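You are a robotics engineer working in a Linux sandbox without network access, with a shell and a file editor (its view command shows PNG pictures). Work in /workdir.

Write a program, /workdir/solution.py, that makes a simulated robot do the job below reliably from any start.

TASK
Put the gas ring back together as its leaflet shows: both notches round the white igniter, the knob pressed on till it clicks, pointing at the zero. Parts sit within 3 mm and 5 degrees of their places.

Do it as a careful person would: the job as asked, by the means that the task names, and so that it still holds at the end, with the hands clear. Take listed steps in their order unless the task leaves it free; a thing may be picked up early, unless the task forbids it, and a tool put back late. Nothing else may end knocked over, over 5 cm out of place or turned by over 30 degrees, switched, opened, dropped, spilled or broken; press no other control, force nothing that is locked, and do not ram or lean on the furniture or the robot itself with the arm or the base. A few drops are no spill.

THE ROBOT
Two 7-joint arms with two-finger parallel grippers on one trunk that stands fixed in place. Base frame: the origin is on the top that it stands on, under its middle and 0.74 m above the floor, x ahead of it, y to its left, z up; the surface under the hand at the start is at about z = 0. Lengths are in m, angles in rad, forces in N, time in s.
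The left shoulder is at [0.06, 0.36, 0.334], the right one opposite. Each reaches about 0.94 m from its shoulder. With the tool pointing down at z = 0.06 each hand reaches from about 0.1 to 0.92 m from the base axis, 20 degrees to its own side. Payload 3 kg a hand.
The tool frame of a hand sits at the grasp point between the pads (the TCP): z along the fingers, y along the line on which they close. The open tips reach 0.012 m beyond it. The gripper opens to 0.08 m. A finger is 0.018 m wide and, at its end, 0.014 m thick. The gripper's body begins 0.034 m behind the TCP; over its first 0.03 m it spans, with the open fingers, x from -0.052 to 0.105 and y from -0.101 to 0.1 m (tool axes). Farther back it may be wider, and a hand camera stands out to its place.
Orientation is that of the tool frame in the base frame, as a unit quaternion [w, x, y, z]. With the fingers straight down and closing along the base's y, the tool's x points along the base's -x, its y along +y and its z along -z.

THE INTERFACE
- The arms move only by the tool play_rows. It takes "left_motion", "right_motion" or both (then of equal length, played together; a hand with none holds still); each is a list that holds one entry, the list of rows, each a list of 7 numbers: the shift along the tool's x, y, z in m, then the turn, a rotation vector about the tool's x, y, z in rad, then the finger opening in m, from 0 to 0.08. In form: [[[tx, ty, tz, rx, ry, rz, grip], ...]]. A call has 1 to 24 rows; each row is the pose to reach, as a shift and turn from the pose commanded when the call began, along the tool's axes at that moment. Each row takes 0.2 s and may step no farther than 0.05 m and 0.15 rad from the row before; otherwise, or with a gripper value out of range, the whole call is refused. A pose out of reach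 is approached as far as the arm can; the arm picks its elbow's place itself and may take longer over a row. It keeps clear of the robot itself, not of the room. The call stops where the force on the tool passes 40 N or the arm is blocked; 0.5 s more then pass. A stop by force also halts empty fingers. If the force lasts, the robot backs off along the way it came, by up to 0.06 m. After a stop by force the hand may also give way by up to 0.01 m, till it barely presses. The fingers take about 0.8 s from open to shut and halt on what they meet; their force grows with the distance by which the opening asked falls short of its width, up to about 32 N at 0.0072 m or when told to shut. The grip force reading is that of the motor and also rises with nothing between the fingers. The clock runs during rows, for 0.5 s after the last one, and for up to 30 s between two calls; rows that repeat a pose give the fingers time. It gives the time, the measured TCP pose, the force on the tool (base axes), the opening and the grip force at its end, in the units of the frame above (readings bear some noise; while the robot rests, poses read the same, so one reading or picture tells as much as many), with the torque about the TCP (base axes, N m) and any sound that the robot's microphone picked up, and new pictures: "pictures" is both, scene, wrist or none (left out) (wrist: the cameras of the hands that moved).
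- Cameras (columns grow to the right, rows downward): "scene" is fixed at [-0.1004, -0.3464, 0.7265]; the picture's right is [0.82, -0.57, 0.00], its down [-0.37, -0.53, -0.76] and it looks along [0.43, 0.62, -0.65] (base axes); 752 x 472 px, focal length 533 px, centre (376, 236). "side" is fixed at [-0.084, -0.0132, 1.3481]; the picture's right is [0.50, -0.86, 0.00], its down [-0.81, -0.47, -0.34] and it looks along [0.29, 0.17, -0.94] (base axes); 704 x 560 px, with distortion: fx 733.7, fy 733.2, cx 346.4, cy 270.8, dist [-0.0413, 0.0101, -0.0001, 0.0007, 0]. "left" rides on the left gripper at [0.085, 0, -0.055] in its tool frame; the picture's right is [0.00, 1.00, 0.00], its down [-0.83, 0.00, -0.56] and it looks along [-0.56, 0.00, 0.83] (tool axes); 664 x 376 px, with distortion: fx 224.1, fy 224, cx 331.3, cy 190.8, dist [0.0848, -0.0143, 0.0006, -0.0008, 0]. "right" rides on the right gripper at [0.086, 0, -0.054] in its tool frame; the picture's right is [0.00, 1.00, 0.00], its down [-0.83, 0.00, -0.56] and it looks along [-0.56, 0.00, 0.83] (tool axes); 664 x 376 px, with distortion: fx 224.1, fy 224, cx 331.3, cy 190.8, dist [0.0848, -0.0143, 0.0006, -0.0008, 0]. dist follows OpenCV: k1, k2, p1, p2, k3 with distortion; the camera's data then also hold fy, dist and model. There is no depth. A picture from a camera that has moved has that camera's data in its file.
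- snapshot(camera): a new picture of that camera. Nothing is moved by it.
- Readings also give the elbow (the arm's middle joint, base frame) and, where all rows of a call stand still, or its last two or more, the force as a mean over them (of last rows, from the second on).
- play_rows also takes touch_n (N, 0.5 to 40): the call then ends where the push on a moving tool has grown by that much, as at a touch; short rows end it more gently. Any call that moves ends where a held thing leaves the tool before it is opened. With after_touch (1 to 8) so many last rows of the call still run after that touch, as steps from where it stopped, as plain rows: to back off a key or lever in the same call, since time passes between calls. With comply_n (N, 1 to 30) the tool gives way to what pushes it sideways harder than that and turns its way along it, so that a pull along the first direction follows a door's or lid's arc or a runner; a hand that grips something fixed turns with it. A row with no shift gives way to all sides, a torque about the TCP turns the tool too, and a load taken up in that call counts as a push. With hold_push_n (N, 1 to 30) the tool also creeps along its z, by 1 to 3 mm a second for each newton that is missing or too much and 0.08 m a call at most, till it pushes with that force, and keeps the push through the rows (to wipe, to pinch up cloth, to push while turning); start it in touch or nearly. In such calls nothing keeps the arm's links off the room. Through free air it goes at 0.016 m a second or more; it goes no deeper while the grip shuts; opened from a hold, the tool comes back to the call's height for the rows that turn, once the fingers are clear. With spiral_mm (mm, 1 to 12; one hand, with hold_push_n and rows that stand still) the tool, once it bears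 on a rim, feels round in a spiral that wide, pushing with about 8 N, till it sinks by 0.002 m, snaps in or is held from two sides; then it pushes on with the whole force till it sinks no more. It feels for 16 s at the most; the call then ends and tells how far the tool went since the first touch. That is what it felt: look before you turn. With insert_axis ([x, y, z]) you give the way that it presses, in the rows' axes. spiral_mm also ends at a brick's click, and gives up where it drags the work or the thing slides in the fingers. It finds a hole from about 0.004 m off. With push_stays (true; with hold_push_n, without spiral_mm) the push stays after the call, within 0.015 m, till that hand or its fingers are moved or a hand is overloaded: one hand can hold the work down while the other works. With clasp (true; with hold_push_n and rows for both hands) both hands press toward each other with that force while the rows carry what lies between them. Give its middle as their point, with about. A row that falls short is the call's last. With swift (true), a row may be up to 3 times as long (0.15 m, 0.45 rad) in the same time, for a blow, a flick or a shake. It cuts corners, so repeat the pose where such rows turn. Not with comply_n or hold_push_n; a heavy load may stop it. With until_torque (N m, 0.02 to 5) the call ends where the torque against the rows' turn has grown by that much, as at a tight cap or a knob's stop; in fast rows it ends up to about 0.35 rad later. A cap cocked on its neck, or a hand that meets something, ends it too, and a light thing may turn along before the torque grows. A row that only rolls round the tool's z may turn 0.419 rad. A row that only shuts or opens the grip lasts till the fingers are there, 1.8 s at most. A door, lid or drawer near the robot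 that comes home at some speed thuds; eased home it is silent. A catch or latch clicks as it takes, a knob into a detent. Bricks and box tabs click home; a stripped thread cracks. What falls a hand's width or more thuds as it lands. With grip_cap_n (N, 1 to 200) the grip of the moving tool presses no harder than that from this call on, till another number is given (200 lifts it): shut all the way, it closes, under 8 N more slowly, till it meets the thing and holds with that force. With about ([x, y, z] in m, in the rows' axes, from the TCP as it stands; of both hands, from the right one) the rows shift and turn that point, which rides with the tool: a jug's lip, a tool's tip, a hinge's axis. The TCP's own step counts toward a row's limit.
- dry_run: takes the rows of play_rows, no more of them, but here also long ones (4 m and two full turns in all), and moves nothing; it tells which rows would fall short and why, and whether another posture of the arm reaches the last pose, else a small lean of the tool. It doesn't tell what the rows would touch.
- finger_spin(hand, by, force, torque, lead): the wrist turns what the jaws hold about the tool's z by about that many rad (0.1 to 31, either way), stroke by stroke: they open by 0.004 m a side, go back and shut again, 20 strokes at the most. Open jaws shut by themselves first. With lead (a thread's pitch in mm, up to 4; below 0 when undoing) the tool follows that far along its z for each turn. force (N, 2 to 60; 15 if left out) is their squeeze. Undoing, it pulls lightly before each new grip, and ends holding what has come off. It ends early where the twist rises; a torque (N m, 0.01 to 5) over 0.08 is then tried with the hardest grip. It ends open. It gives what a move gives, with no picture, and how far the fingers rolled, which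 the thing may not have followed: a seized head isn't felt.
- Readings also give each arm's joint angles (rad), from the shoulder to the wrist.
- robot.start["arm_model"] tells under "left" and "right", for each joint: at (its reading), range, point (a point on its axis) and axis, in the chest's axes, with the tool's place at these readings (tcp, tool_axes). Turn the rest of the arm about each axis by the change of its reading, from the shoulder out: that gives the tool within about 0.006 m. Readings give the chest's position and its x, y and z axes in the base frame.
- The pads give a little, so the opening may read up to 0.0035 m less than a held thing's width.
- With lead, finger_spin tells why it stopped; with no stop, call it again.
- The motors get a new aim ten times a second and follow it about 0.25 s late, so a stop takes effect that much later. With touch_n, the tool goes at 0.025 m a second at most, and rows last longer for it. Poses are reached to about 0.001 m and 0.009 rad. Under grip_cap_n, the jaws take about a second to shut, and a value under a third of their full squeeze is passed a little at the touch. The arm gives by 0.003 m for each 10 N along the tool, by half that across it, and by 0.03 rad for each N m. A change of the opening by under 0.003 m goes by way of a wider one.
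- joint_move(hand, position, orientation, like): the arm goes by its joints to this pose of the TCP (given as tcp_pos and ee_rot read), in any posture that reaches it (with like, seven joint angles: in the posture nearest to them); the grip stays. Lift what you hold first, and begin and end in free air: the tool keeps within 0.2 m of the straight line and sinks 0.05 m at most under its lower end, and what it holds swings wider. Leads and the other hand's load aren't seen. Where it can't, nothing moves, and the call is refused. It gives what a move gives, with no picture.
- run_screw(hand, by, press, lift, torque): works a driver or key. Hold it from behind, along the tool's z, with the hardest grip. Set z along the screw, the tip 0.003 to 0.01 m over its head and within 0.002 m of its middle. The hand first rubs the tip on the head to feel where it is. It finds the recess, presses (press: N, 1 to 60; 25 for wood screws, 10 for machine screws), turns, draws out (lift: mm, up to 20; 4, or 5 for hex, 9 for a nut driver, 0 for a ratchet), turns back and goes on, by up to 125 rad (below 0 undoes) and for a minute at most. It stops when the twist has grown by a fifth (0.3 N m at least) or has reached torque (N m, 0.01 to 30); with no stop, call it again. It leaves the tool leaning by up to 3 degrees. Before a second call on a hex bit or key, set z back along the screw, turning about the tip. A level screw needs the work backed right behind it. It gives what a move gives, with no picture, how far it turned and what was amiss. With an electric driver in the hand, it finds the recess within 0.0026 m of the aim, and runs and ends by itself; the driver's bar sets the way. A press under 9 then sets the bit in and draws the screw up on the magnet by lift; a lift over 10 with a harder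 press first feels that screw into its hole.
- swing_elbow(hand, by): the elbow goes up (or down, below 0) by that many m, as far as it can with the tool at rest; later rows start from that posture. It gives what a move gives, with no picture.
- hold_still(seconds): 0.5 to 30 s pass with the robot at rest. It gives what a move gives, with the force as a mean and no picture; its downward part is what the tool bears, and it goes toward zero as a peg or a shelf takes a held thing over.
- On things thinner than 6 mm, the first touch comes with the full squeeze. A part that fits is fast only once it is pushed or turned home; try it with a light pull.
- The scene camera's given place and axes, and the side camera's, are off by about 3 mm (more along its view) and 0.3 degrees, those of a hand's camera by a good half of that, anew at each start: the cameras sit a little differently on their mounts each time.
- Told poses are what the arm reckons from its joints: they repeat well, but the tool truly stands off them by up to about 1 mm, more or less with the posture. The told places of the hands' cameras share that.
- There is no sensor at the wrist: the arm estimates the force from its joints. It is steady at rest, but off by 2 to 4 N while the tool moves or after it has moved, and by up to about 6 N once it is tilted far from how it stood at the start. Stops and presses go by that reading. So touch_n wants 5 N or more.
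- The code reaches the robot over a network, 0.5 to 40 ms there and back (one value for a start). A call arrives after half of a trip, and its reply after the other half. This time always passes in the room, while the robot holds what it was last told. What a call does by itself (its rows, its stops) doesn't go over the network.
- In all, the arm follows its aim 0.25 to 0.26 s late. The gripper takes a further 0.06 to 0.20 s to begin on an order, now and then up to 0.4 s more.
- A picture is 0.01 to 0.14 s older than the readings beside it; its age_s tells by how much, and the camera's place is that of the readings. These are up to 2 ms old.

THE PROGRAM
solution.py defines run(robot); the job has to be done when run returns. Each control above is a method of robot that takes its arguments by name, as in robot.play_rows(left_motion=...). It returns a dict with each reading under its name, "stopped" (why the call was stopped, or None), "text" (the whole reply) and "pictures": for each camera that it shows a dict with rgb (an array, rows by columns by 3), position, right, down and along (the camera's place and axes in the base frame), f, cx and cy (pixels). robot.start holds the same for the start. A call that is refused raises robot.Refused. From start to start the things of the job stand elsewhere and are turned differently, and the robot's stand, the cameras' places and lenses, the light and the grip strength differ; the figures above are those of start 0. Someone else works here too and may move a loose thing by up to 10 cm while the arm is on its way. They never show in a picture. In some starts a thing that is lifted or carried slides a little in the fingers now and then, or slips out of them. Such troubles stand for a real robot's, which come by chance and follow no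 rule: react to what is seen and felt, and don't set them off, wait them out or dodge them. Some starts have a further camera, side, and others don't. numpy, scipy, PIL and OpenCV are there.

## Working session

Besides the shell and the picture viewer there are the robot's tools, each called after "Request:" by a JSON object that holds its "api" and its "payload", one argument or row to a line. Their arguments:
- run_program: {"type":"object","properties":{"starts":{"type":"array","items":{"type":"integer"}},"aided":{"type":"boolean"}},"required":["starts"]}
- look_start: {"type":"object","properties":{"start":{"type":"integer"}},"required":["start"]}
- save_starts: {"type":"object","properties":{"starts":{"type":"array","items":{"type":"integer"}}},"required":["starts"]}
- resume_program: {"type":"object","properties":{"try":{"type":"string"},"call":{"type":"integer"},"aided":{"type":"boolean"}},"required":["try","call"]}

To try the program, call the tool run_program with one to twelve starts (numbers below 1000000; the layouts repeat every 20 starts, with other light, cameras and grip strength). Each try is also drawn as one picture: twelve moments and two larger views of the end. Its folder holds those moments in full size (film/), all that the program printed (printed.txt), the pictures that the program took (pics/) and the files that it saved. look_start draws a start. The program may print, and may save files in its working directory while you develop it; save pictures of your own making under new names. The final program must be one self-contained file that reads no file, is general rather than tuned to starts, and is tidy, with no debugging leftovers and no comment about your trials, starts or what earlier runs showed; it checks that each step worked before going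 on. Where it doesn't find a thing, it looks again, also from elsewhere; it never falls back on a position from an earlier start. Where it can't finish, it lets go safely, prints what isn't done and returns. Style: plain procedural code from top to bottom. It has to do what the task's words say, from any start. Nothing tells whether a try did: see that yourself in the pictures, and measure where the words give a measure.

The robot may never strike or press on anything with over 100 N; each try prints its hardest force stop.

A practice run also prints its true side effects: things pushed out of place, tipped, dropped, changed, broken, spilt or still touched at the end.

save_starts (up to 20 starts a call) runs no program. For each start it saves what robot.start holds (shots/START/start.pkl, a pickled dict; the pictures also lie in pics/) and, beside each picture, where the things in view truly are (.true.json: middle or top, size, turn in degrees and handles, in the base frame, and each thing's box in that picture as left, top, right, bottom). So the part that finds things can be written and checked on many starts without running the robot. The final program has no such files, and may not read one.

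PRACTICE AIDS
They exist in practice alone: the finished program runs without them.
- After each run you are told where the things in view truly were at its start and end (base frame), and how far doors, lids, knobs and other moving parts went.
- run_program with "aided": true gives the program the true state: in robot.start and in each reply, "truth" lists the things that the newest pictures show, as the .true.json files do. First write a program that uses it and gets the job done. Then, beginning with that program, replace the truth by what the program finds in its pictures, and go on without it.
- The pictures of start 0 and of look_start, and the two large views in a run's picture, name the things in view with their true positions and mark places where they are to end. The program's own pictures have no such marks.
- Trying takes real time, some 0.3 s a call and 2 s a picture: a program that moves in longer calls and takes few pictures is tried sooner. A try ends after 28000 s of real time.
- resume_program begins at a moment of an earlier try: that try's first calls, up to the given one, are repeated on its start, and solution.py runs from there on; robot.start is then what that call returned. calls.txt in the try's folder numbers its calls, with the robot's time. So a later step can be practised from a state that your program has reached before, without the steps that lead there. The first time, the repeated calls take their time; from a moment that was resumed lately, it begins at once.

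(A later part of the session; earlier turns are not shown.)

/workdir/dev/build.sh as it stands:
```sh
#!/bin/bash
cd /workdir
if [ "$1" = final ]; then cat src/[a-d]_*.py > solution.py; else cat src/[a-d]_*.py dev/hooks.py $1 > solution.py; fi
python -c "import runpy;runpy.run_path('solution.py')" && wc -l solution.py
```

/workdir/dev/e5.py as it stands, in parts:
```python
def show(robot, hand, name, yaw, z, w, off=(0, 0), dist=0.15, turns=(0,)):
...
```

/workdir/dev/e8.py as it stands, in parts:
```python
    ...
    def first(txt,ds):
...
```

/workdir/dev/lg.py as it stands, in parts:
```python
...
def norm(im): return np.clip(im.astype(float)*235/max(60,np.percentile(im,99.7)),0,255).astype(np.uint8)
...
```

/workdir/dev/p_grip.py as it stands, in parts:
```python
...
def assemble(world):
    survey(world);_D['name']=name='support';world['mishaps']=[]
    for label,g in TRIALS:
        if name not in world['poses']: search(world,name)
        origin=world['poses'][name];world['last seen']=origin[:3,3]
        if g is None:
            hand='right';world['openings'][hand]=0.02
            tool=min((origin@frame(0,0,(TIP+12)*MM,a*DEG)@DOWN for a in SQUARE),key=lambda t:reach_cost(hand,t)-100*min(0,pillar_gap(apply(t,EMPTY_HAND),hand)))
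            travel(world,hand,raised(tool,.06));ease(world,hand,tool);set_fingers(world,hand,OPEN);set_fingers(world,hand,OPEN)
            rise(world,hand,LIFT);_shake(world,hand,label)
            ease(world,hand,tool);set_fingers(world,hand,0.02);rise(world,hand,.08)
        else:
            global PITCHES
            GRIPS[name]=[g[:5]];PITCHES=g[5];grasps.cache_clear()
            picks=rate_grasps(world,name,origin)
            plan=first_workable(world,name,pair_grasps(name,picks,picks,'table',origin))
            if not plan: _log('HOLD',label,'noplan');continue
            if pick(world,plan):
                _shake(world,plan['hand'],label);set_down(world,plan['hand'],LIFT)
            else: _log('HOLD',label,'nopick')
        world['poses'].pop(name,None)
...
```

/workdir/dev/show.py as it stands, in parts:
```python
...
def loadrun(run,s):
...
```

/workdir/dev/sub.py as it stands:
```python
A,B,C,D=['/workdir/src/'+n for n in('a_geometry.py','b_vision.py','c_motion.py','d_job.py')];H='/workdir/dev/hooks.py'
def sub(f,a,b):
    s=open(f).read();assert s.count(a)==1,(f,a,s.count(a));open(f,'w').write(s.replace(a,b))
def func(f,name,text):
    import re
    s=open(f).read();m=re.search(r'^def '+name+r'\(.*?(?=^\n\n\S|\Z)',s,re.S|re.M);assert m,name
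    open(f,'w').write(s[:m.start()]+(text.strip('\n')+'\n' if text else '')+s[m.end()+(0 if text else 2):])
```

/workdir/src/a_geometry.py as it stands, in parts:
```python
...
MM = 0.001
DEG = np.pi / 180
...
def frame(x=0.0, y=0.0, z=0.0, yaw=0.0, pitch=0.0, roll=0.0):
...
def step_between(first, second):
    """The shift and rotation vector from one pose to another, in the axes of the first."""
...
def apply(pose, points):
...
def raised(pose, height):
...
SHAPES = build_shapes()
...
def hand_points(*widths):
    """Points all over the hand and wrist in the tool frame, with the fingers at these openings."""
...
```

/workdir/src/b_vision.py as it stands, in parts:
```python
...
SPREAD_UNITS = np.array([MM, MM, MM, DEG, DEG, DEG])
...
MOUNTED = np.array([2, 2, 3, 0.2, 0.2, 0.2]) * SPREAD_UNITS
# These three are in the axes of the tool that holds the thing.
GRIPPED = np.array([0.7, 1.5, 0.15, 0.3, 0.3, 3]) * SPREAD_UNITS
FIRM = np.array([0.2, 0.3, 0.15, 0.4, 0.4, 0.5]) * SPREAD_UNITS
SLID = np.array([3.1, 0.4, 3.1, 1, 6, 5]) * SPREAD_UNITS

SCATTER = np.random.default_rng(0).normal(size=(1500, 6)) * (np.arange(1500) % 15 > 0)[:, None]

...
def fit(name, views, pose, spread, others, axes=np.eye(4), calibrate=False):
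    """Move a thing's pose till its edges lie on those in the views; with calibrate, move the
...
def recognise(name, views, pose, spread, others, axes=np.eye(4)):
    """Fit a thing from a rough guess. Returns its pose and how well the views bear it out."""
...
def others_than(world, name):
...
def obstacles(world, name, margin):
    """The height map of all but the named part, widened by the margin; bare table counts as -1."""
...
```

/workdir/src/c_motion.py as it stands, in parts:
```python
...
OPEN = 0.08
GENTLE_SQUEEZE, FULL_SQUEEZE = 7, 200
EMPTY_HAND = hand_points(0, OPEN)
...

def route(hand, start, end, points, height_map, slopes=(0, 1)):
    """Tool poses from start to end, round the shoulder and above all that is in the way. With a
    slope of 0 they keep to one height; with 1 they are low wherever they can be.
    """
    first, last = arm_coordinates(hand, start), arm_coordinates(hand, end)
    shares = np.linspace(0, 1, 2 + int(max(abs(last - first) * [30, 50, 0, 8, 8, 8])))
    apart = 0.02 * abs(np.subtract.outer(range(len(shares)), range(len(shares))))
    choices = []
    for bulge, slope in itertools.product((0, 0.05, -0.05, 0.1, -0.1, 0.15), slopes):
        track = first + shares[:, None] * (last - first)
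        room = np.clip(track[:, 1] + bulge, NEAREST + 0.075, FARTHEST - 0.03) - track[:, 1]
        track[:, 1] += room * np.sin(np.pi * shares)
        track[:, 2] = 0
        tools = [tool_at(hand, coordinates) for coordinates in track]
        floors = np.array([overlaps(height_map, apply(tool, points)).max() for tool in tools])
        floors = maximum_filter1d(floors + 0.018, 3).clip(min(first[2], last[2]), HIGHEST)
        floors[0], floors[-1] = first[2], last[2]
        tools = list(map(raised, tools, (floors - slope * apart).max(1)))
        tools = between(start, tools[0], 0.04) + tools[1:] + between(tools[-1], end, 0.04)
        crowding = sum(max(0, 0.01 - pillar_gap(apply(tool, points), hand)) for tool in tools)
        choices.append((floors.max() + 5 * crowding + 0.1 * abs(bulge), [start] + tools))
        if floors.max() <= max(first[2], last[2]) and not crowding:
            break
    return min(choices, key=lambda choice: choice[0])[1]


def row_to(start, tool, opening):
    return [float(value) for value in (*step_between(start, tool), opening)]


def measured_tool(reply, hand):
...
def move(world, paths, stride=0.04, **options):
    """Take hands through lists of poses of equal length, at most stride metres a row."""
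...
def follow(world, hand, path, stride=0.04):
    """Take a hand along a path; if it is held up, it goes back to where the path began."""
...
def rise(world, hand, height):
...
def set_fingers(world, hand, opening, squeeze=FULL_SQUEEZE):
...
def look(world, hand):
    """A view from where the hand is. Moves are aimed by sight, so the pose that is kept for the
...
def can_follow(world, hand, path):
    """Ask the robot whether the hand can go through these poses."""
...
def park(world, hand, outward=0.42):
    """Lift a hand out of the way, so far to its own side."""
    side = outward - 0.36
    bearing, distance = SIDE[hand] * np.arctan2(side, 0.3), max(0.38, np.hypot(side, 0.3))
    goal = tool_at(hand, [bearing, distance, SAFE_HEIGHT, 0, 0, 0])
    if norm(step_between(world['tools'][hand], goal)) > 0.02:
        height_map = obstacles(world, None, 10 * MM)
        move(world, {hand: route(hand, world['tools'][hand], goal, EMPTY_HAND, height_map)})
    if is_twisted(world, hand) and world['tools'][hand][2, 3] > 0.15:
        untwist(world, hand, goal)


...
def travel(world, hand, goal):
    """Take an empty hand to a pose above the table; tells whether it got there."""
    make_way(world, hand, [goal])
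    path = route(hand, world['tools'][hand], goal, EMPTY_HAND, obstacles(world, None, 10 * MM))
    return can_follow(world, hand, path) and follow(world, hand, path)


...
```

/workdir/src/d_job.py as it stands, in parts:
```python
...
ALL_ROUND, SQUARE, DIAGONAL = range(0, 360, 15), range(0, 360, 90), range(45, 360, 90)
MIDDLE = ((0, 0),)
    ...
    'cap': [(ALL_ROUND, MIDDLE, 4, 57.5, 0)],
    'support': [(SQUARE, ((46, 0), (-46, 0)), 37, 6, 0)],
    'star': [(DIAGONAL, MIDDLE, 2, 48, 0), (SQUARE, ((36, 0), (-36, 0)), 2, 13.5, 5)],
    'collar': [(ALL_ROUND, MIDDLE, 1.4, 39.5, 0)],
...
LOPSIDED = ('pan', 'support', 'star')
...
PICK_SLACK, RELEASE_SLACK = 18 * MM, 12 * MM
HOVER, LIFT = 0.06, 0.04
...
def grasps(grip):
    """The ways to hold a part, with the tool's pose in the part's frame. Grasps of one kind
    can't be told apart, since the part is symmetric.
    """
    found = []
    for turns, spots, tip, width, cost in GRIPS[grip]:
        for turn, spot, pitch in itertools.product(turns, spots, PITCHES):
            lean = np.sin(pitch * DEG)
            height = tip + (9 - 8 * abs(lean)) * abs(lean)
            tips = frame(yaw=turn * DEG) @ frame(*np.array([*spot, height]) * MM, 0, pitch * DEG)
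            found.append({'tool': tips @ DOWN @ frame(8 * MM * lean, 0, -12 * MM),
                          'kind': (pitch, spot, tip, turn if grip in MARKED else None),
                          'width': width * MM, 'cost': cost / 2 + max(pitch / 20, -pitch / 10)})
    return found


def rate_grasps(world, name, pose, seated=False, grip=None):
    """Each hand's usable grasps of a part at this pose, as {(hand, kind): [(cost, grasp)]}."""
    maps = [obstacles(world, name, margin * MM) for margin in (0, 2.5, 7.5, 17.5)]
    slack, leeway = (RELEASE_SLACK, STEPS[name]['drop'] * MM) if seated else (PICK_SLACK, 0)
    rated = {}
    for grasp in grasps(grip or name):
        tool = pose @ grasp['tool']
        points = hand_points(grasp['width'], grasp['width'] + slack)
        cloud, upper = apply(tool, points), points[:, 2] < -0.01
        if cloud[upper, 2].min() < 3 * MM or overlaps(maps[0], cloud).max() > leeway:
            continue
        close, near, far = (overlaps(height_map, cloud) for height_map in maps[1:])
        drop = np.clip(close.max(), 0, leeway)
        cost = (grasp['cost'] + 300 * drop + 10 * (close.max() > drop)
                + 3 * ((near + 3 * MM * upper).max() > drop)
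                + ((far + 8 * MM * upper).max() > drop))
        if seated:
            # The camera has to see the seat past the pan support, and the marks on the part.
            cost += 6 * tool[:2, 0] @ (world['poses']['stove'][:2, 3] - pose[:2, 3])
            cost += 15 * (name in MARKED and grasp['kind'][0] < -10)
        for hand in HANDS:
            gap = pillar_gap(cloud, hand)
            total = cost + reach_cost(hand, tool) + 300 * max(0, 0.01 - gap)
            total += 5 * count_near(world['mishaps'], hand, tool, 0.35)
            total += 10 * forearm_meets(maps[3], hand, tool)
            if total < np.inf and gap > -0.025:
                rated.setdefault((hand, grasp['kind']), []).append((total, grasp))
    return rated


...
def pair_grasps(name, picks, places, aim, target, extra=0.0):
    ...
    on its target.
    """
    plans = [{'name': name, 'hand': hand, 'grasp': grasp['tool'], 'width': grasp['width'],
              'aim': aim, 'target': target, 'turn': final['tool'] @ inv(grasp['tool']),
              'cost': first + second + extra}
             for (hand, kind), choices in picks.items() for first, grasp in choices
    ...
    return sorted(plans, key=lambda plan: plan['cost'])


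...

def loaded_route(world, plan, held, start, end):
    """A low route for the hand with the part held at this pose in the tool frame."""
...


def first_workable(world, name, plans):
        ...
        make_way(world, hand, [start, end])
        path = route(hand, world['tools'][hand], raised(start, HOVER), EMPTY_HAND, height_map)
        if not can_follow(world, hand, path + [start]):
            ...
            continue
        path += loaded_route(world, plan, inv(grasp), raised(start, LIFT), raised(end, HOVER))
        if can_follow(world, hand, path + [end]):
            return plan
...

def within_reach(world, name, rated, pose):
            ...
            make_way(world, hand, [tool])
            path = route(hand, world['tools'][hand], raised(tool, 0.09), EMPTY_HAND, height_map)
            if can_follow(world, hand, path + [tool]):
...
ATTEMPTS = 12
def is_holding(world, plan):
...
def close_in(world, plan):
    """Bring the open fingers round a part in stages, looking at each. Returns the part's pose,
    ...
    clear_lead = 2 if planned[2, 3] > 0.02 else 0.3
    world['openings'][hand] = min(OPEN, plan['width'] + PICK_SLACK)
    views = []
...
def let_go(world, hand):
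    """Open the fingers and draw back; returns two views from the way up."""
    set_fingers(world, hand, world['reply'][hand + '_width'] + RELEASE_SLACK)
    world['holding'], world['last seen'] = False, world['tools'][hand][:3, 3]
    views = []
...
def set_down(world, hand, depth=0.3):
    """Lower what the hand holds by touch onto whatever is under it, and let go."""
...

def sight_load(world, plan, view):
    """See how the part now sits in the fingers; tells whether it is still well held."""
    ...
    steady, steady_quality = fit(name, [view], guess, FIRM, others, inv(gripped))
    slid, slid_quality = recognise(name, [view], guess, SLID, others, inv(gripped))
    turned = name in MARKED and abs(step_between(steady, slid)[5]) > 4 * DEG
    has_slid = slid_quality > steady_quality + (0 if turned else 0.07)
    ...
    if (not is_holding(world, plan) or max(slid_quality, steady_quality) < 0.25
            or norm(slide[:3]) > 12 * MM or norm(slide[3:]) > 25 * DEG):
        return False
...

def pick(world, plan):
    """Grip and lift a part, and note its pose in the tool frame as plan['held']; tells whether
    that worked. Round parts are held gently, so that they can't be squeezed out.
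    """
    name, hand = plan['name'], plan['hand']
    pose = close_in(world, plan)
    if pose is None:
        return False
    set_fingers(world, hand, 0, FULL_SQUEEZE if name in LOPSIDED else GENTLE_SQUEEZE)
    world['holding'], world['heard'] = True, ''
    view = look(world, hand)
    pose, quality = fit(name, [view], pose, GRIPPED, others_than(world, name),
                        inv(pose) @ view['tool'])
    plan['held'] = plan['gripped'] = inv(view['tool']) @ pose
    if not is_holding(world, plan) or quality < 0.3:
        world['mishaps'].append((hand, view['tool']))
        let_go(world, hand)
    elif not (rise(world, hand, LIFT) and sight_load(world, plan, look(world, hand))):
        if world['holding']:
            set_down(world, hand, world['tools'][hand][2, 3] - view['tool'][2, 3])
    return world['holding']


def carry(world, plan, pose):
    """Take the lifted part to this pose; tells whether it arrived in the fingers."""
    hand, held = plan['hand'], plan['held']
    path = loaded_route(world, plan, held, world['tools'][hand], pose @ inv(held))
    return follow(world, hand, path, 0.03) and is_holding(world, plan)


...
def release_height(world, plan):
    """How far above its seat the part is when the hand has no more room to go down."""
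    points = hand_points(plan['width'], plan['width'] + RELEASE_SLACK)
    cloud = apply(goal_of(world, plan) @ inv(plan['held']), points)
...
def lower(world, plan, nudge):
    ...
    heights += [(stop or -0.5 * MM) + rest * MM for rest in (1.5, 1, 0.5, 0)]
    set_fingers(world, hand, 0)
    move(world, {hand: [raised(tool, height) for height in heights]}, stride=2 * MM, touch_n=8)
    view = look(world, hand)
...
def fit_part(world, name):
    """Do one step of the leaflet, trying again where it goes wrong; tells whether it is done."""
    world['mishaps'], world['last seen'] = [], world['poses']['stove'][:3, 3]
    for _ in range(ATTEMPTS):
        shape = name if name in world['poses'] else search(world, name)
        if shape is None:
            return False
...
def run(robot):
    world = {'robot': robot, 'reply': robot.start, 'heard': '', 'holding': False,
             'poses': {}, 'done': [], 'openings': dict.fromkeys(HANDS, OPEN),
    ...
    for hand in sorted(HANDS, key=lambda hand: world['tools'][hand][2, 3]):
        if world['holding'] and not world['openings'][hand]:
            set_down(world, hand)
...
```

```bash
cd /workdir && cp -r src src_bak30 && python - <<'E'
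exec(open('dev/sub.py').read())
# routes
sub(C,'''def route(hand, start, end, points, height_map, slopes=(0, 1)):
    """Tool poses from start to end, round the shoulder and above all that is in the way. With a
    slope of 0 they keep to one height; with 1 they are low wherever they can be.
''','''def routes(hand, start, end, points, height_map, slopes):
    """Paths from start to end, round the shoulder and above all that is in the way, the best
    first. With a slope of 0 they keep to one height; with 1 they are low wherever they can be.
''')
sub(C,'''        choices.append((floors.max() + 5 * crowding + 0.1 * abs(bulge), [start] + tools))
        if floors.max() <= max(first[2], last[2]) and not crowding:
            break
    return min(choices, key=lambda choice: choice[0])[1]
''','''        choices.append((floors.max() + 5 * crowding + 0.1 * abs(bulge), [start] + tools))
        choices.sort(key=lambda choice: choice[0])
        if floors.max() <= max(first[2], last[2]) and not crowding:
            yield choices.pop(0)[1]
    yield from (path for _, path in choices)


def empty_route(world, hand, goal, height_map):
    return next(routes(hand, world['tools'][hand], goal, EMPTY_HAND, height_map, slopes=(0, 1)))
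''')
sub(C,'''        height_map = obstacles(world, None, 10 * MM)
        move(world, {hand: route(hand, world['tools'][hand], goal, EMPTY_HAND, height_map)})
''','''        move(world, {hand: empty_route(world, hand, goal, obstacles(world, None, 10 * MM))})
''')
sub(C,"route(hand, world['tools'][hand], goal, EMPTY_HAND, obstacles(world, None, 10 * MM))","empty_route(world, hand, goal, obstacles(world, None, 10 * MM))")
func(D,'loaded_route','''
def loaded_routes(world, plan, held, start, end):
    """Low routes for the hand with the part held at this pose in the tool frame."""
    part = apply(held, SHAPES[plan['name']]['edges'][:, :3])
    return routes(plan['hand'], start, end, np.vstack([hand_points(plan['width']), part]),
                  obstacles(world, plan['name'], 10 * MM), slopes=(1,))
''')
sub(D,"route(hand, world['tools'][hand], raised(start, HOVER), EMPTY_HAND, height_map)","empty_route(world, hand, raised(start, HOVER), height_map)")
sub(D,"route(hand, world['tools'][hand], raised(tool, 0.09), EMPTY_HAND, height_map)","empty_route(world, hand, raised(tool, 0.09), height_map)")
sub(D,'''        path += loaded_route(world, plan, inv(grasp), raised(start, LIFT), raised(end, HOVER))
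        if can_follow(world, hand, path + [end]):''','''        onward = loaded_routes(world, plan, inv(grasp), raised(start, LIFT), raised(end, HOVER))
        if can_follow(world, hand, path + next(onward) + [end]):''')
sub(D,'''    path = loaded_route(world, plan, held, world['tools'][hand], pose @ inv(held))
    return follow(world, hand, path, 0.03) and is_holding(world, plan)
''','''    for path in loaded_routes(world, plan, held, world['tools'][hand], pose @ inv(held)):
        if can_follow(world, hand, path):
            return follow(world, hand, path, 0.03) and is_holding(world, plan)
    return False
''')
# pan droop
sub(B,'''# These three are in the axes''','''# These four are in the axes''')
sub(B,'''SLID = np.array([3.1, 0.4, 3.1, 1, 6, 5]) * SPREAD_UNITS
''','''SLID = np.array([3.1, 0.4, 3.1, 1, 6, 5]) * SPREAD_UNITS
DROOPING = np.array([2.5, 0.4, 2.5, 5, 5, 4]) * SPREAD_UNITS
''')
E
cat > dev/k5.py <<'E'
import sys;args=sys.argv[1:]
exec(open('/workdir/dev/show.py').read().split("if __name__")[0])
f6=lambda a,b:'[%.1f %.1f %.1f|%.1f %.1f %.1f]'%tuple(step_between(a,b)/SPREAD_UNITS)
SP={'old':SLID,'a':np.array([3.1,.4,3.1,5,6,5])*SPREAD_UNITS,'b':np.array([3.1,.4,2,6,5,4])*SPREAD_UNITS}
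cnt={k:[] for k in SP}
for d in sorted(glob.glob('/workdir/runs/0*_start*/dev.pkl')):
    r,s=d.split('/')[-2].split('_start')
    if int(r) not in(20,21,26,29): continue
    D=loadrun(r,s);n0=0
    for who,n,ids,p0,p,q,o in D['fits']:
        if n!='pan': continue
        v=D['views'][ids[-1]]
        if who=='pick': g=inv(v['tool'])@p;seen=set()
        if who=='sight_load' and ids[0] not in seen and len(seen)<3:
            seen.add(ids[0]);v['load']={}
            st,qs=fit(n,[v],v['tool']@g,FIRM,o,inv(g));out=[]
            for k,sp in SP.items():
                a,qa=recognise(n,[v],v['tool']@g,sp,o,inv(g));out.append('%s %.2f %s'%(k,qa,f6(np.eye(4),inv(v['tool'])@a@inv(g))))
                tu=abs(step_between(st,a)[5])>4*DEG
                cnt[k].append(qa>qs+(0 if tu else .07))
            if any(c[-1] for c in cnt.values()): print(r,s,ids[0],'%.2f'%qs,*out,[t['tilt'] for t in v.get('truth') or []])
print({k:(sum(c),len(c)) for k,c in cnt.items()})
E
python dev/k5.py
```

```text
020 2 24 0.21 old 0.42 [-4.9 -0.2 4.2|-3.4 3.5 3.0] a 0.71 [1.1 -1.0 -0.6|-8.2 0.2 -2.3] b 0.68 [1.5 -0.8 -0.8|-8.2 0.4 -2.7] [9]Traceback (most recent call last):
  File "/workdir/dev/k5.py", line 9, in <module>
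    D=loadrun(r,s);n0=0
  File "<string>", line 10, in loadrun
EOFError: Ran out of input
```

```bash
cd /workdir && sed -i 's/^    D=loadrun(r,s);n0=0/    try: D=loadrun(r,s)\n    except Exception: continue/' dev/k5.py && python dev/k5.py
```

```text
020 2 24 0.21 old 0.42 [-4.9 -0.2 4.2|-3.4 3.5 3.0] a 0.71 [1.1 -1.0 -0.6|-8.2 0.2 -2.3] b 0.68 [1.5 -0.8 -0.8|-8.2 0.4 -2.7] [9]
021 38 40 0.27 old 0.71 [5.6 -0.3 2.8|-2.3 1.5 -5.8] a 0.71 [5.2 -0.2 2.8|-2.3 1.5 -5.4] b 0.71 [5.2 -0.2 2.8|-2.3 1.5 -5.4] [2]
021 38 41 0.21 old 0.39 [56.2 -80.8 7.8|-0.0 -1.4 -106.7] a 0.35 [55.5 -84.6 6.7|-1.2 -0.2 -110.2] b 0.26 [-25.5 -3.5 -3.5|4.1 -3.2 22.9] [3]
029 62 24 0.18 old 0.37 [0.5 -0.4 6.1|2.2 0.7 3.7] a 0.74 [-0.0 0.8 -0.5|9.4 -1.3 3.6] b 0.74 [0.2 0.7 -0.7|9.5 -1.3 3.7] []
029 62 25 0.51 old 0.66 [0.9 -0.1 0.1|1.8 -2.2 0.7] a 0.65 [1.1 -0.1 -0.3|2.1 -2.6 0.9] b 0.65 [1.1 -0.0 -0.2|2.1 -2.6 0.9] []
029 62 26 0.51 old 0.65 [1.1 -0.2 -0.2|1.9 -2.1 0.9] a 0.65 [1.3 -0.1 -0.4|2.0 -2.3 1.1] b 0.65 [1.3 -0.1 -0.4|2.0 -2.3 1.0] []
029 69 28 0.22 old 0.39 [-0.7 -0.5 8.9|1.6 -4.7 3.5] a 0.68 [1.2 0.6 -0.5|7.8 -5.7 2.1] b 0.68 [1.1 0.6 -0.5|7.8 -5.7 2.0] []
029 69 29 0.32 old 0.64 [1.1 -0.5 0.1|0.6 -5.6 -0.4] a 0.63 [1.1 -0.5 0.0|0.6 -5.6 -0.3] b 0.63 [1.0 -0.5 0.1|0.6 -5.6 -0.4] []
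029 69 30 0.42 old 0.66 [-3.0 -0.2 -1.7|1.7 -5.5 -5.7] a 0.64 [-2.4 -0.5 -1.3|1.2 -6.5 -5.3] b 0.66 [-3.2 -0.3 -1.5|1.6 -5.9 -6.0] []
{'old': (np.int64(9), 82), 'a': (np.int64(9), 82), 'b': (np.int64(9), 82)}
```

```bash
cd /workdir && python - <<'E'
exec(open('dev/sub.py').read())
sub(B,'DROOPING = np.array([2.5, 0.4, 2.5, 5, 5, 4])','DROOPING = np.array([3.1, 0.4, 3.1, 5, 6, 5])')
sub(D,'''    slid, slid_quality = recognise(name, [view], guess, SLID, others, inv(gripped))
''','''    spread = DROOPING if name == 'pan' else SLID
    slid, slid_quality = recognise(name, [view], guess, spread, others, inv(gripped))
''')
sub(D,"""    'support': [(SQUARE, ((46, 0), (-46, 0)), 37, 6, 0)],
""","""    'support': [(SQUARE, ((44.5, 0), (-44.5, 0)), 33, 6, 0)],
    'between arms': [(SQUARE, MIDDLE, 38.5, 41.7, 0)],
""")
sub(D,"""                          'width': width * MM, 'cost': cost / 2 + max(pitch / 20, -pitch / 10)})
""","""                          'width': width * MM, 'opens': -1 if grip == 'between arms' else 1,
                          'cost': cost / 2 + max(pitch / 20, -pitch / 10)})
""")
sub(D,"""    for grasp in grasps(grip or name):""","""    for grasp in grasps(grip or world['grips'].get(name, name)):""")
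sub(D,"""grasp['width'] + slack)""","""grasp['width'] + grasp['opens'] * slack)""")
func(D,'pair_grasps','''
def make_plan(name, hand, grasp, aim, target, turn, cost):
    """A plan for one move of a part. turn is that of the symmetric part on its target."""
    return {'name': name, 'hand': hand, 'grasp': grasp['tool'], 'width': grasp['width'],
            'opens': grasp['opens'], 'aim': aim, 'target': target, 'turn': turn, 'cost': cost}


def pair_grasps(name, picks, places, aim, target, extra=0.0):
    """Plans with grasps that serve both ends, the cheapest first."""
    plans = [make_plan(name, hand, grasp, aim, target, final['tool'] @ inv(grasp['tool']),
                       first + second + extra)
             for (hand, kind), choices in picks.items() for first, grasp in choices
             for second, final in places.get((hand, kind), [])]
    return sorted(plans, key=lambda plan: plan['cost'])
''')
sub(D,"""    plans = [{'name': name, 'hand': hand, 'grasp': grasp['tool'], 'width': grasp['width'],
              'aim': 'drag', 'target': pose, 'turn': np.eye(4), 'cost': cost - kind[0] / 10}
""","""    plans = [make_plan(name, hand, grasp, 'drag', pose, np.eye(4), cost - kind[0] / 10)
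""")
sub(D,"min(OPEN, plan['width'] + PICK_SLACK)","min(OPEN, plan['width'] + plan['opens'] * PICK_SLACK)")
sub(D,"""    \"\"\"Open the fingers and draw back; returns two views from the way up.\"\"\"
    set_fingers(world, hand, world['reply'][hand + '_width'] + RELEASE_SLACK)
    world['holding'], world['last seen'] = False,""","""    \"\"\"Take the fingers off the part and draw back; returns two views from the way up.\"\"\"
    slack = -RELEASE_SLACK if world['openings'][hand] else RELEASE_SLACK
    set_fingers(world, hand, world['reply'][hand + '_width'] + slack)
    world['holding'], world['last seen'] = None,""")
sub(C,"world['holding'], world['last seen'] = False,","world['holding'], world['last seen'] = None,")
sub(D,"def sight_load(world, plan, view):","def sight_load(world, plan, view, widest_turn=25 * DEG):")
sub(D,"norm(slide[3:]) > 25 * DEG","norm(slide[3:]) > widest_turn")
func(D,'pick','''
def pick(world, plan):
    """Grip and lift a part, and note its pose in the tool frame as plan['held']; tells whether
    that worked. Round parts are held gently, so that they can't be squeezed out, and the heavy
    support is set down again if it sags.
    """
    name, hand = plan['name'], plan['hand']
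    pose = close_in(world, plan)
    if pose is None:
        return False
    set_fingers(world, hand, 0 if plan['opens'] > 0 else plan['width'] + 8 * MM,
                FULL_SQUEEZE if name in LOPSIDED else GENTLE_SQUEEZE)
    world['holding'], world['heard'] = hand, ''
    view = look(world, hand)
    pose, quality = fit(name, [view], pose, GRIPPED, others_than(world, name),
                        inv(pose) @ view['tool'])
    plan['held'] = plan['gripped'] = inv(view['tool']) @ pose
    if not is_holding(world, plan) or quality < 0.3:
        world['mishaps'].append((hand, view['tool']))
        let_go(world, hand)
        return False
    widest_turn = (4 if name == 'support' and plan['opens'] > 0 else 25) * DEG
    if rise(world, hand, LIFT) and sight_load(world, plan, look(world, hand), widest_turn):
        return True
    if world['holding']:
        set_down(world, hand, world['tools'][hand][2, 3] - view['tool'][2, 3])
    return False
''')
sub(D,"hand_points(plan['width'], plan['width'] + RELEASE_SLACK)","hand_points(plan['width'], plan['width'] + plan['opens'] * RELEASE_SLACK)")
sub(D,"    set_fingers(world, hand, 0)\n","    set_fingers(world, hand, world['openings'][hand])\n")
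sub(D,'''    for _ in range(ATTEMPTS):
''','''    for attempt in range(ATTEMPTS):
        world['grips'] = {'support': 'between arms'} if attempt % 2 else {}
''')
sub(D,'''    """Do one step of the leaflet, trying again where it goes wrong; tells whether it is done."""
''','''    """Do one step of the leaflet, trying again where it goes wrong; tells whether it is done.

    Every other try holds the support at its middle, with the fingers spread between two arms.
    """
''')
sub(D,"'holding': False,","'holding': None,")
sub(D,"if world['holding'] and not world['openings'][hand]:","if world['holding'] == hand:")
E
sed -i 's/loaded_route(\(.*\))$/next(loaded_routes(\1))/' dev/p_all.py dev/p_drop.py; sed -i "s/world\['mishaps'\]=\[\]/world['mishaps']=[];world['grips']={}/" dev/p_all.py dev/p_grip.py
cat > dev/p_sup.py <<'E'

# ---- probe: support from within at the first go
_ps=plan_step
def plan_step(w,name):
    if name=='support' and w['first poses']['pan'][1,3]>-0.26: w['grips']={'support':'between arms'}
    return _ps(w,name)
E
awk 'length>100' src/*.py; grep -n "route(" src/*.py | grep -v empty_route; dev/build.sh dev/p_sup.py
```

```text
1871 solution.py
```

Request:
{"api": "run_program", "payload": {
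  "starts": [69,65,61,66],
  "aided": true
}}

```text
start 69: the program ran to its end; ended at 464 s after 313 calls; force stops 0; side effects: none; picture: runs/031_start69/film.png
truly, at the start (base frame, m): drip pan middle [0.235, -0.272, 0.007], turned 67.0 degrees; burner crown middle [0.413, 0.123, 0.011], turned -27.0 degrees; burner cap middle [0.443, 0.265, 0.007], turned -147.0 degrees; pan support middle [0.14, 0.169, 0.025], turned 176.0 degrees; coffee pot star middle [0.404, -0.227, 0.006], turned 117.0 degrees; knob collar middle [0.549, -0.378, 0.004], turned -170.0 degrees; gas knob middle [0.392, -0.361, 0.011], turned -85.0 degrees; gas ring leaflet middle [0.638, -0.06, 0.133], turned -90.0 degrees; tall peg middle [0.37, -0.443, 0.062], turned 90.0 degrees; tall peg middle [0.414, -0.487, 0.062], turned 90.0 degrees; short peg middle [0.414, -0.443, 0.041], turned 90.0 degrees; short peg middle [0.37, -0.487, 0.041], turned 90.0 degrees; short peg middle [0.326, -0.443, 0.041], turned 90.0 degrees; tall peg middle [0.282, -0.443, 0.062], turned 90.0 degrees; short peg middle [0.326, -0.487, 0.041], turned 90.0 degrees; tall peg middle [0.282, -0.487, 0.062], turned 90.0 degrees
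truly, at the end (base frame, m): drip pan middle [0.362, -0.04, 0.065], turned -90.0 degrees; burner crown middle [0.362, -0.04, 0.075], turned -90.0 degrees; burner cap middle [0.362, -0.04, 0.086], turned -177.0 degrees; pan support middle [0.362, -0.04, 0.083], turned -90.0 degrees; coffee pot star middle [0.363, -0.04, 0.106], turned 180.0 degrees; knob collar middle [0.244, -0.04, 0.062], turned -76.0 degrees; gas knob middle [0.243, -0.04, 0.078], turned -90.0 degrees; tall peg middle [0.414, -0.487, 0.062], turned 90.0 degrees; tall peg middle [0.37, -0.443, 0.062], turned 90.0 degrees; short peg middle [0.414, -0.443, 0.041], turned 90.0 degrees; short peg middle [0.37, -0.487, 0.041], turned 90.0 degrees; short peg middle [0.326, -0.443, 0.041], turned 90.0 degrees; tall peg middle [0.282, -0.443, 0.062], turned 90.0 degrees; short peg middle [0.326, -0.487, 0.041], turned 90.0 degrees; tall peg middle [0.282, -0.487, 0.062], turned 90.0 degrees; roof knob middle [0.426, 0.41, 0.009], turned 90.0 degrees
The gas ring is back together.

start 65: the program ran to its end; ended at 773 s after 620 calls; force stops 0; side effects: none; picture: runs/031_start65/film.png
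truly, at the start (base frame, m): drip pan middle [0.241, 0.08, 0.007], turned -118.0 degrees; burner crown middle [0.43, 0.507, 0.011], turned -5.0 degrees; burner cap middle [0.358, 0.591, 0.007], turned -161.0 degrees; pan support middle [0.198, 0.597, 0.025], turned -177.0 degrees; coffee pot star middle [0.422, 0.154, 0.006], turned 126.0 degrees; knob collar middle [0.56, 0.049, 0.004], turned 10.0 degrees; gas knob middle [0.396, 0.037, 0.011], turned -115.0 degrees; tall peg middle [0.414, -0.087, 0.062], turned 90.0 degrees; tall peg middle [0.37, -0.043, 0.062], turned 90.0 degrees; short peg middle [0.414, -0.043, 0.041], turned 90.0 degrees; short peg middle [0.37, -0.087, 0.041], turned 90.0 degrees; short peg middle [0.326, -0.043, 0.041], turned 90.0 degrees; tall peg middle [0.282, -0.043, 0.062], turned 90.0 degrees; short peg middle [0.326, -0.087, 0.041], turned 90.0 degrees; tall peg middle [0.282, -0.087, 0.062], turned 90.0 degrees; gas ring leaflet middle [0.633, 0.375, 0.133], turned -92.0 degrees
truly, at the end (base frame, m): drip pan middle [0.362, 0.36, 0.065], turned -91.0 degrees; burner crown middle [0.362, 0.36, 0.075], turned -90.0 degrees; burner cap middle [0.363, 0.36, 0.086], turned 94.0 degrees; pan support middle [0.362, 0.36, 0.083], turned 90.0 degrees; coffee pot star middle [0.363, 0.361, 0.106], turned -180.0 degrees; knob collar middle [0.243, 0.359, 0.062], turned 90.0 degrees; gas knob middle [0.243, 0.36, 0.078], turned -90.0 degrees; gas ring leaflet middle [0.633, 0.375, 0.133], turned -92.0 degrees; gas ring middle [0.346, 0.36, 0.042], turned -90.0 degrees; saucer rack leaflet middle [0.63, -0.3, 0.133], turned -90.0 degrees; peg rail middle [0.401, -0.3, 0.009], turned 90.0 degrees; peg rail middle [0.463, -0.3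, 0.009], turned 90.0 degrees; drip slab middle [0.281, -0.3, 0.013], turned -90.0 degrees; tall peg middle [0.414, -0.087, 0.062], turned 90.0 degrees
The gas ring is back together.

start 61: the program ran to its end; ended at 539 s after 423 calls; force stops 0; side effects: none; picture: runs/031_start61/film.png
truly, at the start (base frame, m): drip pan middle [0.272, -0.242, 0.007], turned 162.0 degrees; burner crown middle [0.365, 0.112, 0.011], turned -5.0 degrees; burner cap middle [0.585, 0.252, 0.007], turned 110.0 degrees; pan support middle [0.215, 0.161, 0.025], turned 92.0 degrees; coffee pot star middle [0.436, -0.215, 0.006], turned 130.0 degrees; knob collar middle [0.199, -0.365, 0.004], turned -8.0 degrees; gas knob middle [0.405, -0.341, 0.011], turned -109.0 degrees; gas ring leaflet middle [0.622, -0.036, 0.133], turned -90.0 degrees; tall peg middle [0.37, -0.443, 0.062], turned 90.0 degrees; short peg middle [0.414, -0.443, 0.041], turned 90.0 degrees; tall peg middle [0.414, -0.487, 0.062], turned 90.0 degrees; tall peg middle [0.282, -0.443, 0.062], turned 90.0 degrees; short peg middle [0.326, -0.443, 0.041], turned 90.0 degrees; short peg middle [0.37, -0.487, 0.041], turned 90.0 degrees; tall peg middle [0.282, -0.487, 0.062], turned 90.0 degrees; short peg middle [0.326, -0.487, 0.041], turned 90.0 degrees
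truly, at the end (base frame, m): drip pan middle [0.362, -0.04, 0.065], turned -90.0 degrees; burner crown middle [0.362, -0.041, 0.075], turned -91.0 degrees; burner cap middle [0.363, -0.041, 0.086], turned 125.0 degrees; pan support middle [0.362, -0.04, 0.083], turned 90.0 degrees; coffee pot star middle [0.363, -0.04, 0.106], turned 180.0 degrees; knob collar middle [0.243, -0.039, 0.062], turned 120.0 degrees; gas knob middle [0.243, -0.04, 0.078], turned -91.0 degrees; tall peg middle [0.414, -0.487, 0.062], turned 90.0 degrees; tall peg middle [0.37, -0.443, 0.062], turned 90.0 degrees; short peg middle [0.414, -0.443, 0.041], turned 90.0 degrees; short peg middle [0.37, -0.487, 0.041], turned 90.0 degrees; short peg middle [0.326, -0.443, 0.041], turned 90.0 degrees; tall peg middle [0.282, -0.443, 0.062], turned 90.0 degrees; short peg middle [0.326, -0.487, 0.041], turned 90.0 degrees; tall peg middle [0.282, -0.487, 0.062], turned 90.0 degrees; roof knob middle [0.426, 0.41, 0.009], turned 90.0 degrees
The gas ring is back together.

start 66: the program ran to its end; ended at 458 s after 310 calls; force stops 0; side effects: none; picture: runs/031_start66/film.png
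truly, at the start (base frame, m): drip pan middle [0.13, -0.204, 0.007], turned -129.0 degrees; burner crown middle [0.411, 0.204, 0.011], turned -28.0 degrees; burner cap middle [0.43, 0.3, 0.007], turned -119.0 degrees; pan support middle [0.248, 0.245, 0.025], turned 22.0 degrees; coffee pot star middle [0.368, -0.165, 0.006], turned 145.0 degrees; knob collar middle [0.426, -0.371, 0.004], turned -50.0 degrees; gas knob middle [0.413, -0.28, 0.011], turned -165.0 degrees; gas ring leaflet middle [0.58, 0.01, 0.133], turned -90.0 degrees; tall peg middle [0.364, -0.437, 0.062], turned 90.0 degrees; short peg middle [0.364, -0.393, 0.041], turned 90.0 degrees; tall peg middle [0.32, -0.393, 0.062], turned 90.0 degrees; short peg middle [0.32, -0.437, 0.041], turned 90.0 degrees; short peg middle [0.276, -0.393, 0.041], turned 90.0 degrees; short peg middle [0.276, -0.437, 0.041], turned 90.0 degrees; tall peg middle [0.232, -0.393, 0.062], turned 90.0 degrees; tall peg middle [0.232, -0.437, 0.062], turned 90.0 degrees
truly, at the end (base frame, m): drip pan middle [0.312, 0.01, 0.065], turned -90.0 degrees; burner crown middle [0.312, 0.01, 0.075], turned -90.0 degrees; burner cap middle [0.312, 0.009, 0.086], turned -164.0 degrees; pan support middle [0.312, 0.01, 0.083], turned 90.0 degrees; coffee pot star middle [0.312, 0.01, 0.106], turned -180.0 degrees; knob collar middle [0.193, 0.011, 0.062], turned -21.0 degrees; gas knob middle [0.193, 0.01, 0.078], turned -90.0 degrees; tall peg middle [0.364, -0.437, 0.062], turned 90.0 degrees; tall peg middle [0.32, -0.393, 0.062], turned 90.0 degrees; short peg middle [0.364, -0.393, 0.041], turned 90.0 degrees; short peg middle [0.32, -0.437, 0.041], turned 90.0 degrees; toy pail middle [0.386, 0.4, 0.017], turned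 120.0 degrees; roof knob middle [0.376, 0.46, 0.009], turned 90.0 degrees; short peg middle [0.276, -0.437, 0.041], turned 90.0 degrees; short peg middle [0.276, -0.393, 0.041], turned 90.0 degrees; tall peg middle [0.232, -0.437, 0.062], turned 90.0 degrees
The gas ring is back together.
```

```bash
cd /workdir && python dev/sum2.py 31 | cut -c1-400; for s in 69 65 61 66; do echo == $s; grep -E "(PLAN|PICK|watch|LOWER|LETGO) support|PICK pan|EXC|Error" runs/031_start$s/log.txt | cut -c1-150 | head -12; done
```

```text
===== 031_start61
crown  |R102 NH 
collar  |L325drag S |L349 
 539 END cpu 56 rss 288
===== 031_start65
collar  |R291 <305 left the tool> S |R384 NOPICK S |R455 
knob  |L535table S |R581 
 773 END cpu 142 rss 288
===== 031_start66
 458 END cpu 46 rss 288
===== 031_start69
 464 END cpu 45 rss 288
== 69
  114 PICK pan [-0.60 -0.17 0.34|-0.85 -0.24 0.04] 0.0014 21.0
  283 PLAN support right call 175 pitch 7 r0.546 tw-123 yaw-4 -> r0.494 tw-7 yaw90 cost 1.6 (362.4 -39.5 57.8|-180.0 0.0 0.0) w6 J0.2,-0.6,-0.5,2.6,-0
  305 PICK support [0.13 -0.26 0.28|0.17 0.18 0.05] 0.006 21.1
  310  watch support c191 (-0.1 -0.9 44.0|-0.2 0.0 -1.3) SLIDE [-0.03 0.03 -0.03|0.06 -1.07 -0.04] ERR -0.3 0.1 0.0 y-90 t1
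  312  watch support c193 (-0.3 -0.2 25.8|0.1 0.1 -0.0)  ERR -0.2 -0.8 -0.1 y-90 t0
  314  watch support c195 (0.6 -0.3 15.9|0.1 0.1 -0.1)  ERR -0.3 -0.7 -1.0 y-90 t0
  315  watch support c197 (-0.3 -0.2 10.9|0.1 0.1 -0.1)  ERR -0.2 -0.8 -0.1 y-90 t0
  316  watch support c199 (-0.2 0.7 9.2|0.1 -0.3 0.2)  ERR -0.4 -0.7 -0.8 y-90 t0
  320 LOWER support True T([0.362, -0.04] y-90.0 t0 z0.058)
  324 LETGO support True (-0.4 0.2 -0.5|0.2 0.0 0.1)
  344   f130 watch support v80/1 q0.81 [-0.54 0.35 -0.41|0.03 -0.07 0.10]  
  346   f134 watch support v81/2 q0.82 [-0.49 0.33 -0.30|0.05 -0.08 0.11]  
== 65
  126 PICK pan [-0.73 -0.56 -0.02|0.01 -0.06 -0.43] 0.0028 34.2
  253 PLAN support left call 169 pitch 14 r0.319 tw73 yaw93 -> r0.354 tw45 yaw-0 cost 2.6 (362.4 359.7 58.1|-90.0 -0.0 -0.0) w42 J-0.0,-0.5,0.0,3.0,0.
  276 PICK support [-0.17 -0.24 -0.11|0.22 -0.10 0.19] 0.0423 0.1
  285  watch support c185 (-0.1 0.3 45.1|0.1 -0.0 -0.4)  ERR -0.1 0.5 -0.8 y90 t0
  287  watch support c187 (-1.1 0.6 26.3|0.2 -0.1 0.1)  ERR -0.2 -0.5 -0.7 y90 t0
  288  watch support c189 (0.3 0.3 16.0|0.1 -0.1 0.1)  ERR -0.7 0.2 0.0 y90 t0
  290  watch support c191 (-0.0 -0.4 10.7|0.1 0.3 -0.1)  ERR 0.1 -0.4 -0.2 y90 t0
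  291  watch support c193 (-0.1 0.5 9.0|-0.4 -0.1 0.2)  ERR -0.2 0.5 -0.9 y90 t0
  295 LOWER support True T([0.362, 0.36] y90.0 t0 z0.058)
  300 LETGO support True (-0.6 0.2 -0.9|0.1 -0.0 -0.1)
  321   f130 watch support v80/1 q0.68 [-0.36 0.40 -0.72|-0.02 -0.03 0.09]  
  323   f134 watch support v81/2 q0.67 [-0.33 0.37 -0.79|-0.04 -0.01 0.11]  
== 61
  116 PICK pan [0.02 -0.36 -0.09|0.02 0.22 2.48] 0.0023 40.4
  281 PLAN support right call 182 pitch 0 r0.544 tw-26 yaw92 -> r0.441 tw-2 yaw90 cost 0.7 (362.7 -39.2 58.0|0.1 -0.0 -0.0) w42 J0.2,-0.6,-0.4,2.6,-0.
  308 PICK support [-0.46 -0.25 0.16|0.06 -0.06 0.00] 0.0427 0.0
  312  watch support c198 (-0.2 0.2 44.8|-0.0 0.1 0.2)  ERR -0.1 -0.1 -0.1 y90 t0
  314  watch support c200 (-0.4 -0.2 25.9|0.0 0.1 0.2)  ERR 0.2 -0.3 -0.0 y90 t0
  315  watch support c202 (-0.3 0.0 16.0|-0.0 0.2 0.2)  ERR 0.1 -0.3 0.1 y90 t0
  317  watch support c204 (0.7 -0.4 11.0|-0.0 -0.3 -0.3)  ERR 0.2 -0.4 -0.9 y90 t0
  318  watch support c206 (0.5 -0.3 9.3|-0.0 -0.3 -0.3)  ERR 0.1 -0.7 -0.6 y90 t0
  322 LOWER support True T([0.362, -0.04] y90.0 t0 z0.058)
  327 LETGO support True (0.4 -0.1 -0.5|-0.0 -0.1 0.1)
  345   f137 watch support v83/1 q0.85 [0.05 -0.01 -0.31|0.04 -0.05 -0.05]  
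  347   f141 watch support v84/2 q0.84 [0.16 -0.02 -0.30|0.06 -0.05 -0.04]  
== 66
  120 PICK pan [0.05 0.06 0.08|-0.46 0.10 0.26] 0.0012 43.9
  249 PLAN support right call 167 pitch 7 r0.651 tw-94 yaw22 -> r0.470 tw-13 yaw90 cost 1.6 (312.2 10.3 57.8|90.0 0.0 0.1) w42 J0.0,-0.6,-0.5,2.6,-0.3
  276 PICK support [-0.27 -0.21 -0.34|-0.16 -0.11 0.19] 0.0429 0.0
  282  watch support c183 (0.1 -0.4 45.7|-0.1 -0.0 0.2)  ERR -0.0 0.5 -0.2 y90 t0
  283  watch support c185 (-0.1 -0.7 26.1|-0.1 -0.0 -0.3)  ERR 0.1 -0.4 -0.9 y90 t0
  285  watch support c187 (-0.4 -0.4 15.9|-0.1 -0.0 -0.3)  ERR 0.4 0.3 -1.1 y90 t0
  286  watch support c189 (0.6 -0.1 10.9|-0.1 0.0 0.2)  ERR -0.6 0.2 -1.0 y90 t0
  288  watch support c191 (0.1 0.7 8.9|-0.0 0.0 0.2)  ERR -0.1 -0.6 -0.1 y90 t0
  291 LOWER support True T([0.312, 0.01] y90.0 t0 z0.058)
  296 LETGO support True (0.1 0.1 -0.6|0.2 0.1 -0.1)
  314   f130 watch support v80/1 q0.80 [0.18 0.30 -0.59|-0.09 0.05 0.16]  
  317   f134 watch support v81/2 q0.81 [0.19 0.23 -0.61|-0.10 0.05 0.21]  
```

```bash
cd /workdir && awk '/left the tool/{p=1} /DONE collar/{p=0} p' runs/031_start65/log.txt | grep -v -E "best_lean|DRY|sight_|watch" | cut -c1-200 | head -14; dev/build.sh
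```

```text
  381 CALL 305 play_rows right [-0.5, -1.2, 0.4] 0.0244 stopped in row 21 (right hand): the held thing left the tool; the commanded pose is now the measured one
  390 CARRYFAIL (559.7 50.1 55.3|1 0.0
  421   f159 sightings collar v93 q0.76 (442.6 131.6 0.0|-0.0 0.0 0.0) T([0.443, 0.132] y72.0 t0 z0.0) 
  421 SEARCH collar (442.6 131.6 0.0|-0.0 0.0 0.0) T([0.443, 0.132] y72.0 t0 z0.0)
  434 PLAN collar right call 384 pitch 28 r0.667 tw15 yaw120 -> r0.723 tw-143 yaw-30 cost 12.2 (244.0 360.2 58.7|-150.0 -0.0 0.1) w40 J0.4,-0.6,-0.6,2.6,-0.4,1.2,-0.5 seat
  461   f160 close_in collar v96/1 q0.01 [0.10 0.34 0.01|-0.00 0.00 -0.00] (442.7 131.9 0.0|-0.0 0.0 -0.0) T([0.461, 0.183] y72.0 t0 z0.0)
  461   f161 close_in collar v96/1 q0.01 [0.03 0.24 0.01|0.00 -0.00 -0.00] (442.7 132.2 0.0|-0.0 -0.0 0.0) T([0.461, 0.183] y72.0 t0 z0.0)
  462 PICK collar None 0.0577 0.1
  496   f162 sightings collar v97 q0.84 (468.6 204.3 0.0|-0.0 0.0 0.0) T([0.469, 0.205] y74.0 t0 z0.0) 
  496 SEARCH collar (468.6 204.3 0.0|-0.0 0.0 0.0) T([0.469, 0.205] y74.0 t0 z0.0)
  509 PLAN collar right call 455 pitch 21 r0.727 tw-109 yaw-15 -> r0.766 tw-115 yaw-0 cost 15.4 (244.0 360.2 58.7|15.0 0.0 -0.1) w40 J0.5,-0.6,-0.6,2.6,-0.4,1.2,-0.5 seat
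  533   f163 close_in collar v100/1 q0.74 [1.27 1.32 0.16|-0.00 -0.00 -0.00] (469.9 205.6 0.2|-0.0 -0.0 -0.0) T([0.469, 0.205] y74.0 t0 z0.0)
  533   f164 close_in collar v100/1 q0.73 [0.01 0.02 0.14|0.00 -0.00 -0.00] (469.9 205.6 0.1|-0.0 -0.0 0.0) T([0.469, 0.205] y74.0 t0 z0.0)
  535   f165 close_in collar v101/1 q0.72 [-0.54 -0.44 0.21|0.00 -0.01 -0.04] (469.3 205.1 0.2|-0.1 -0.0 0.0) T([0.469, 0.205] y74.0 t0 z0.0)
1865 solution.py
```

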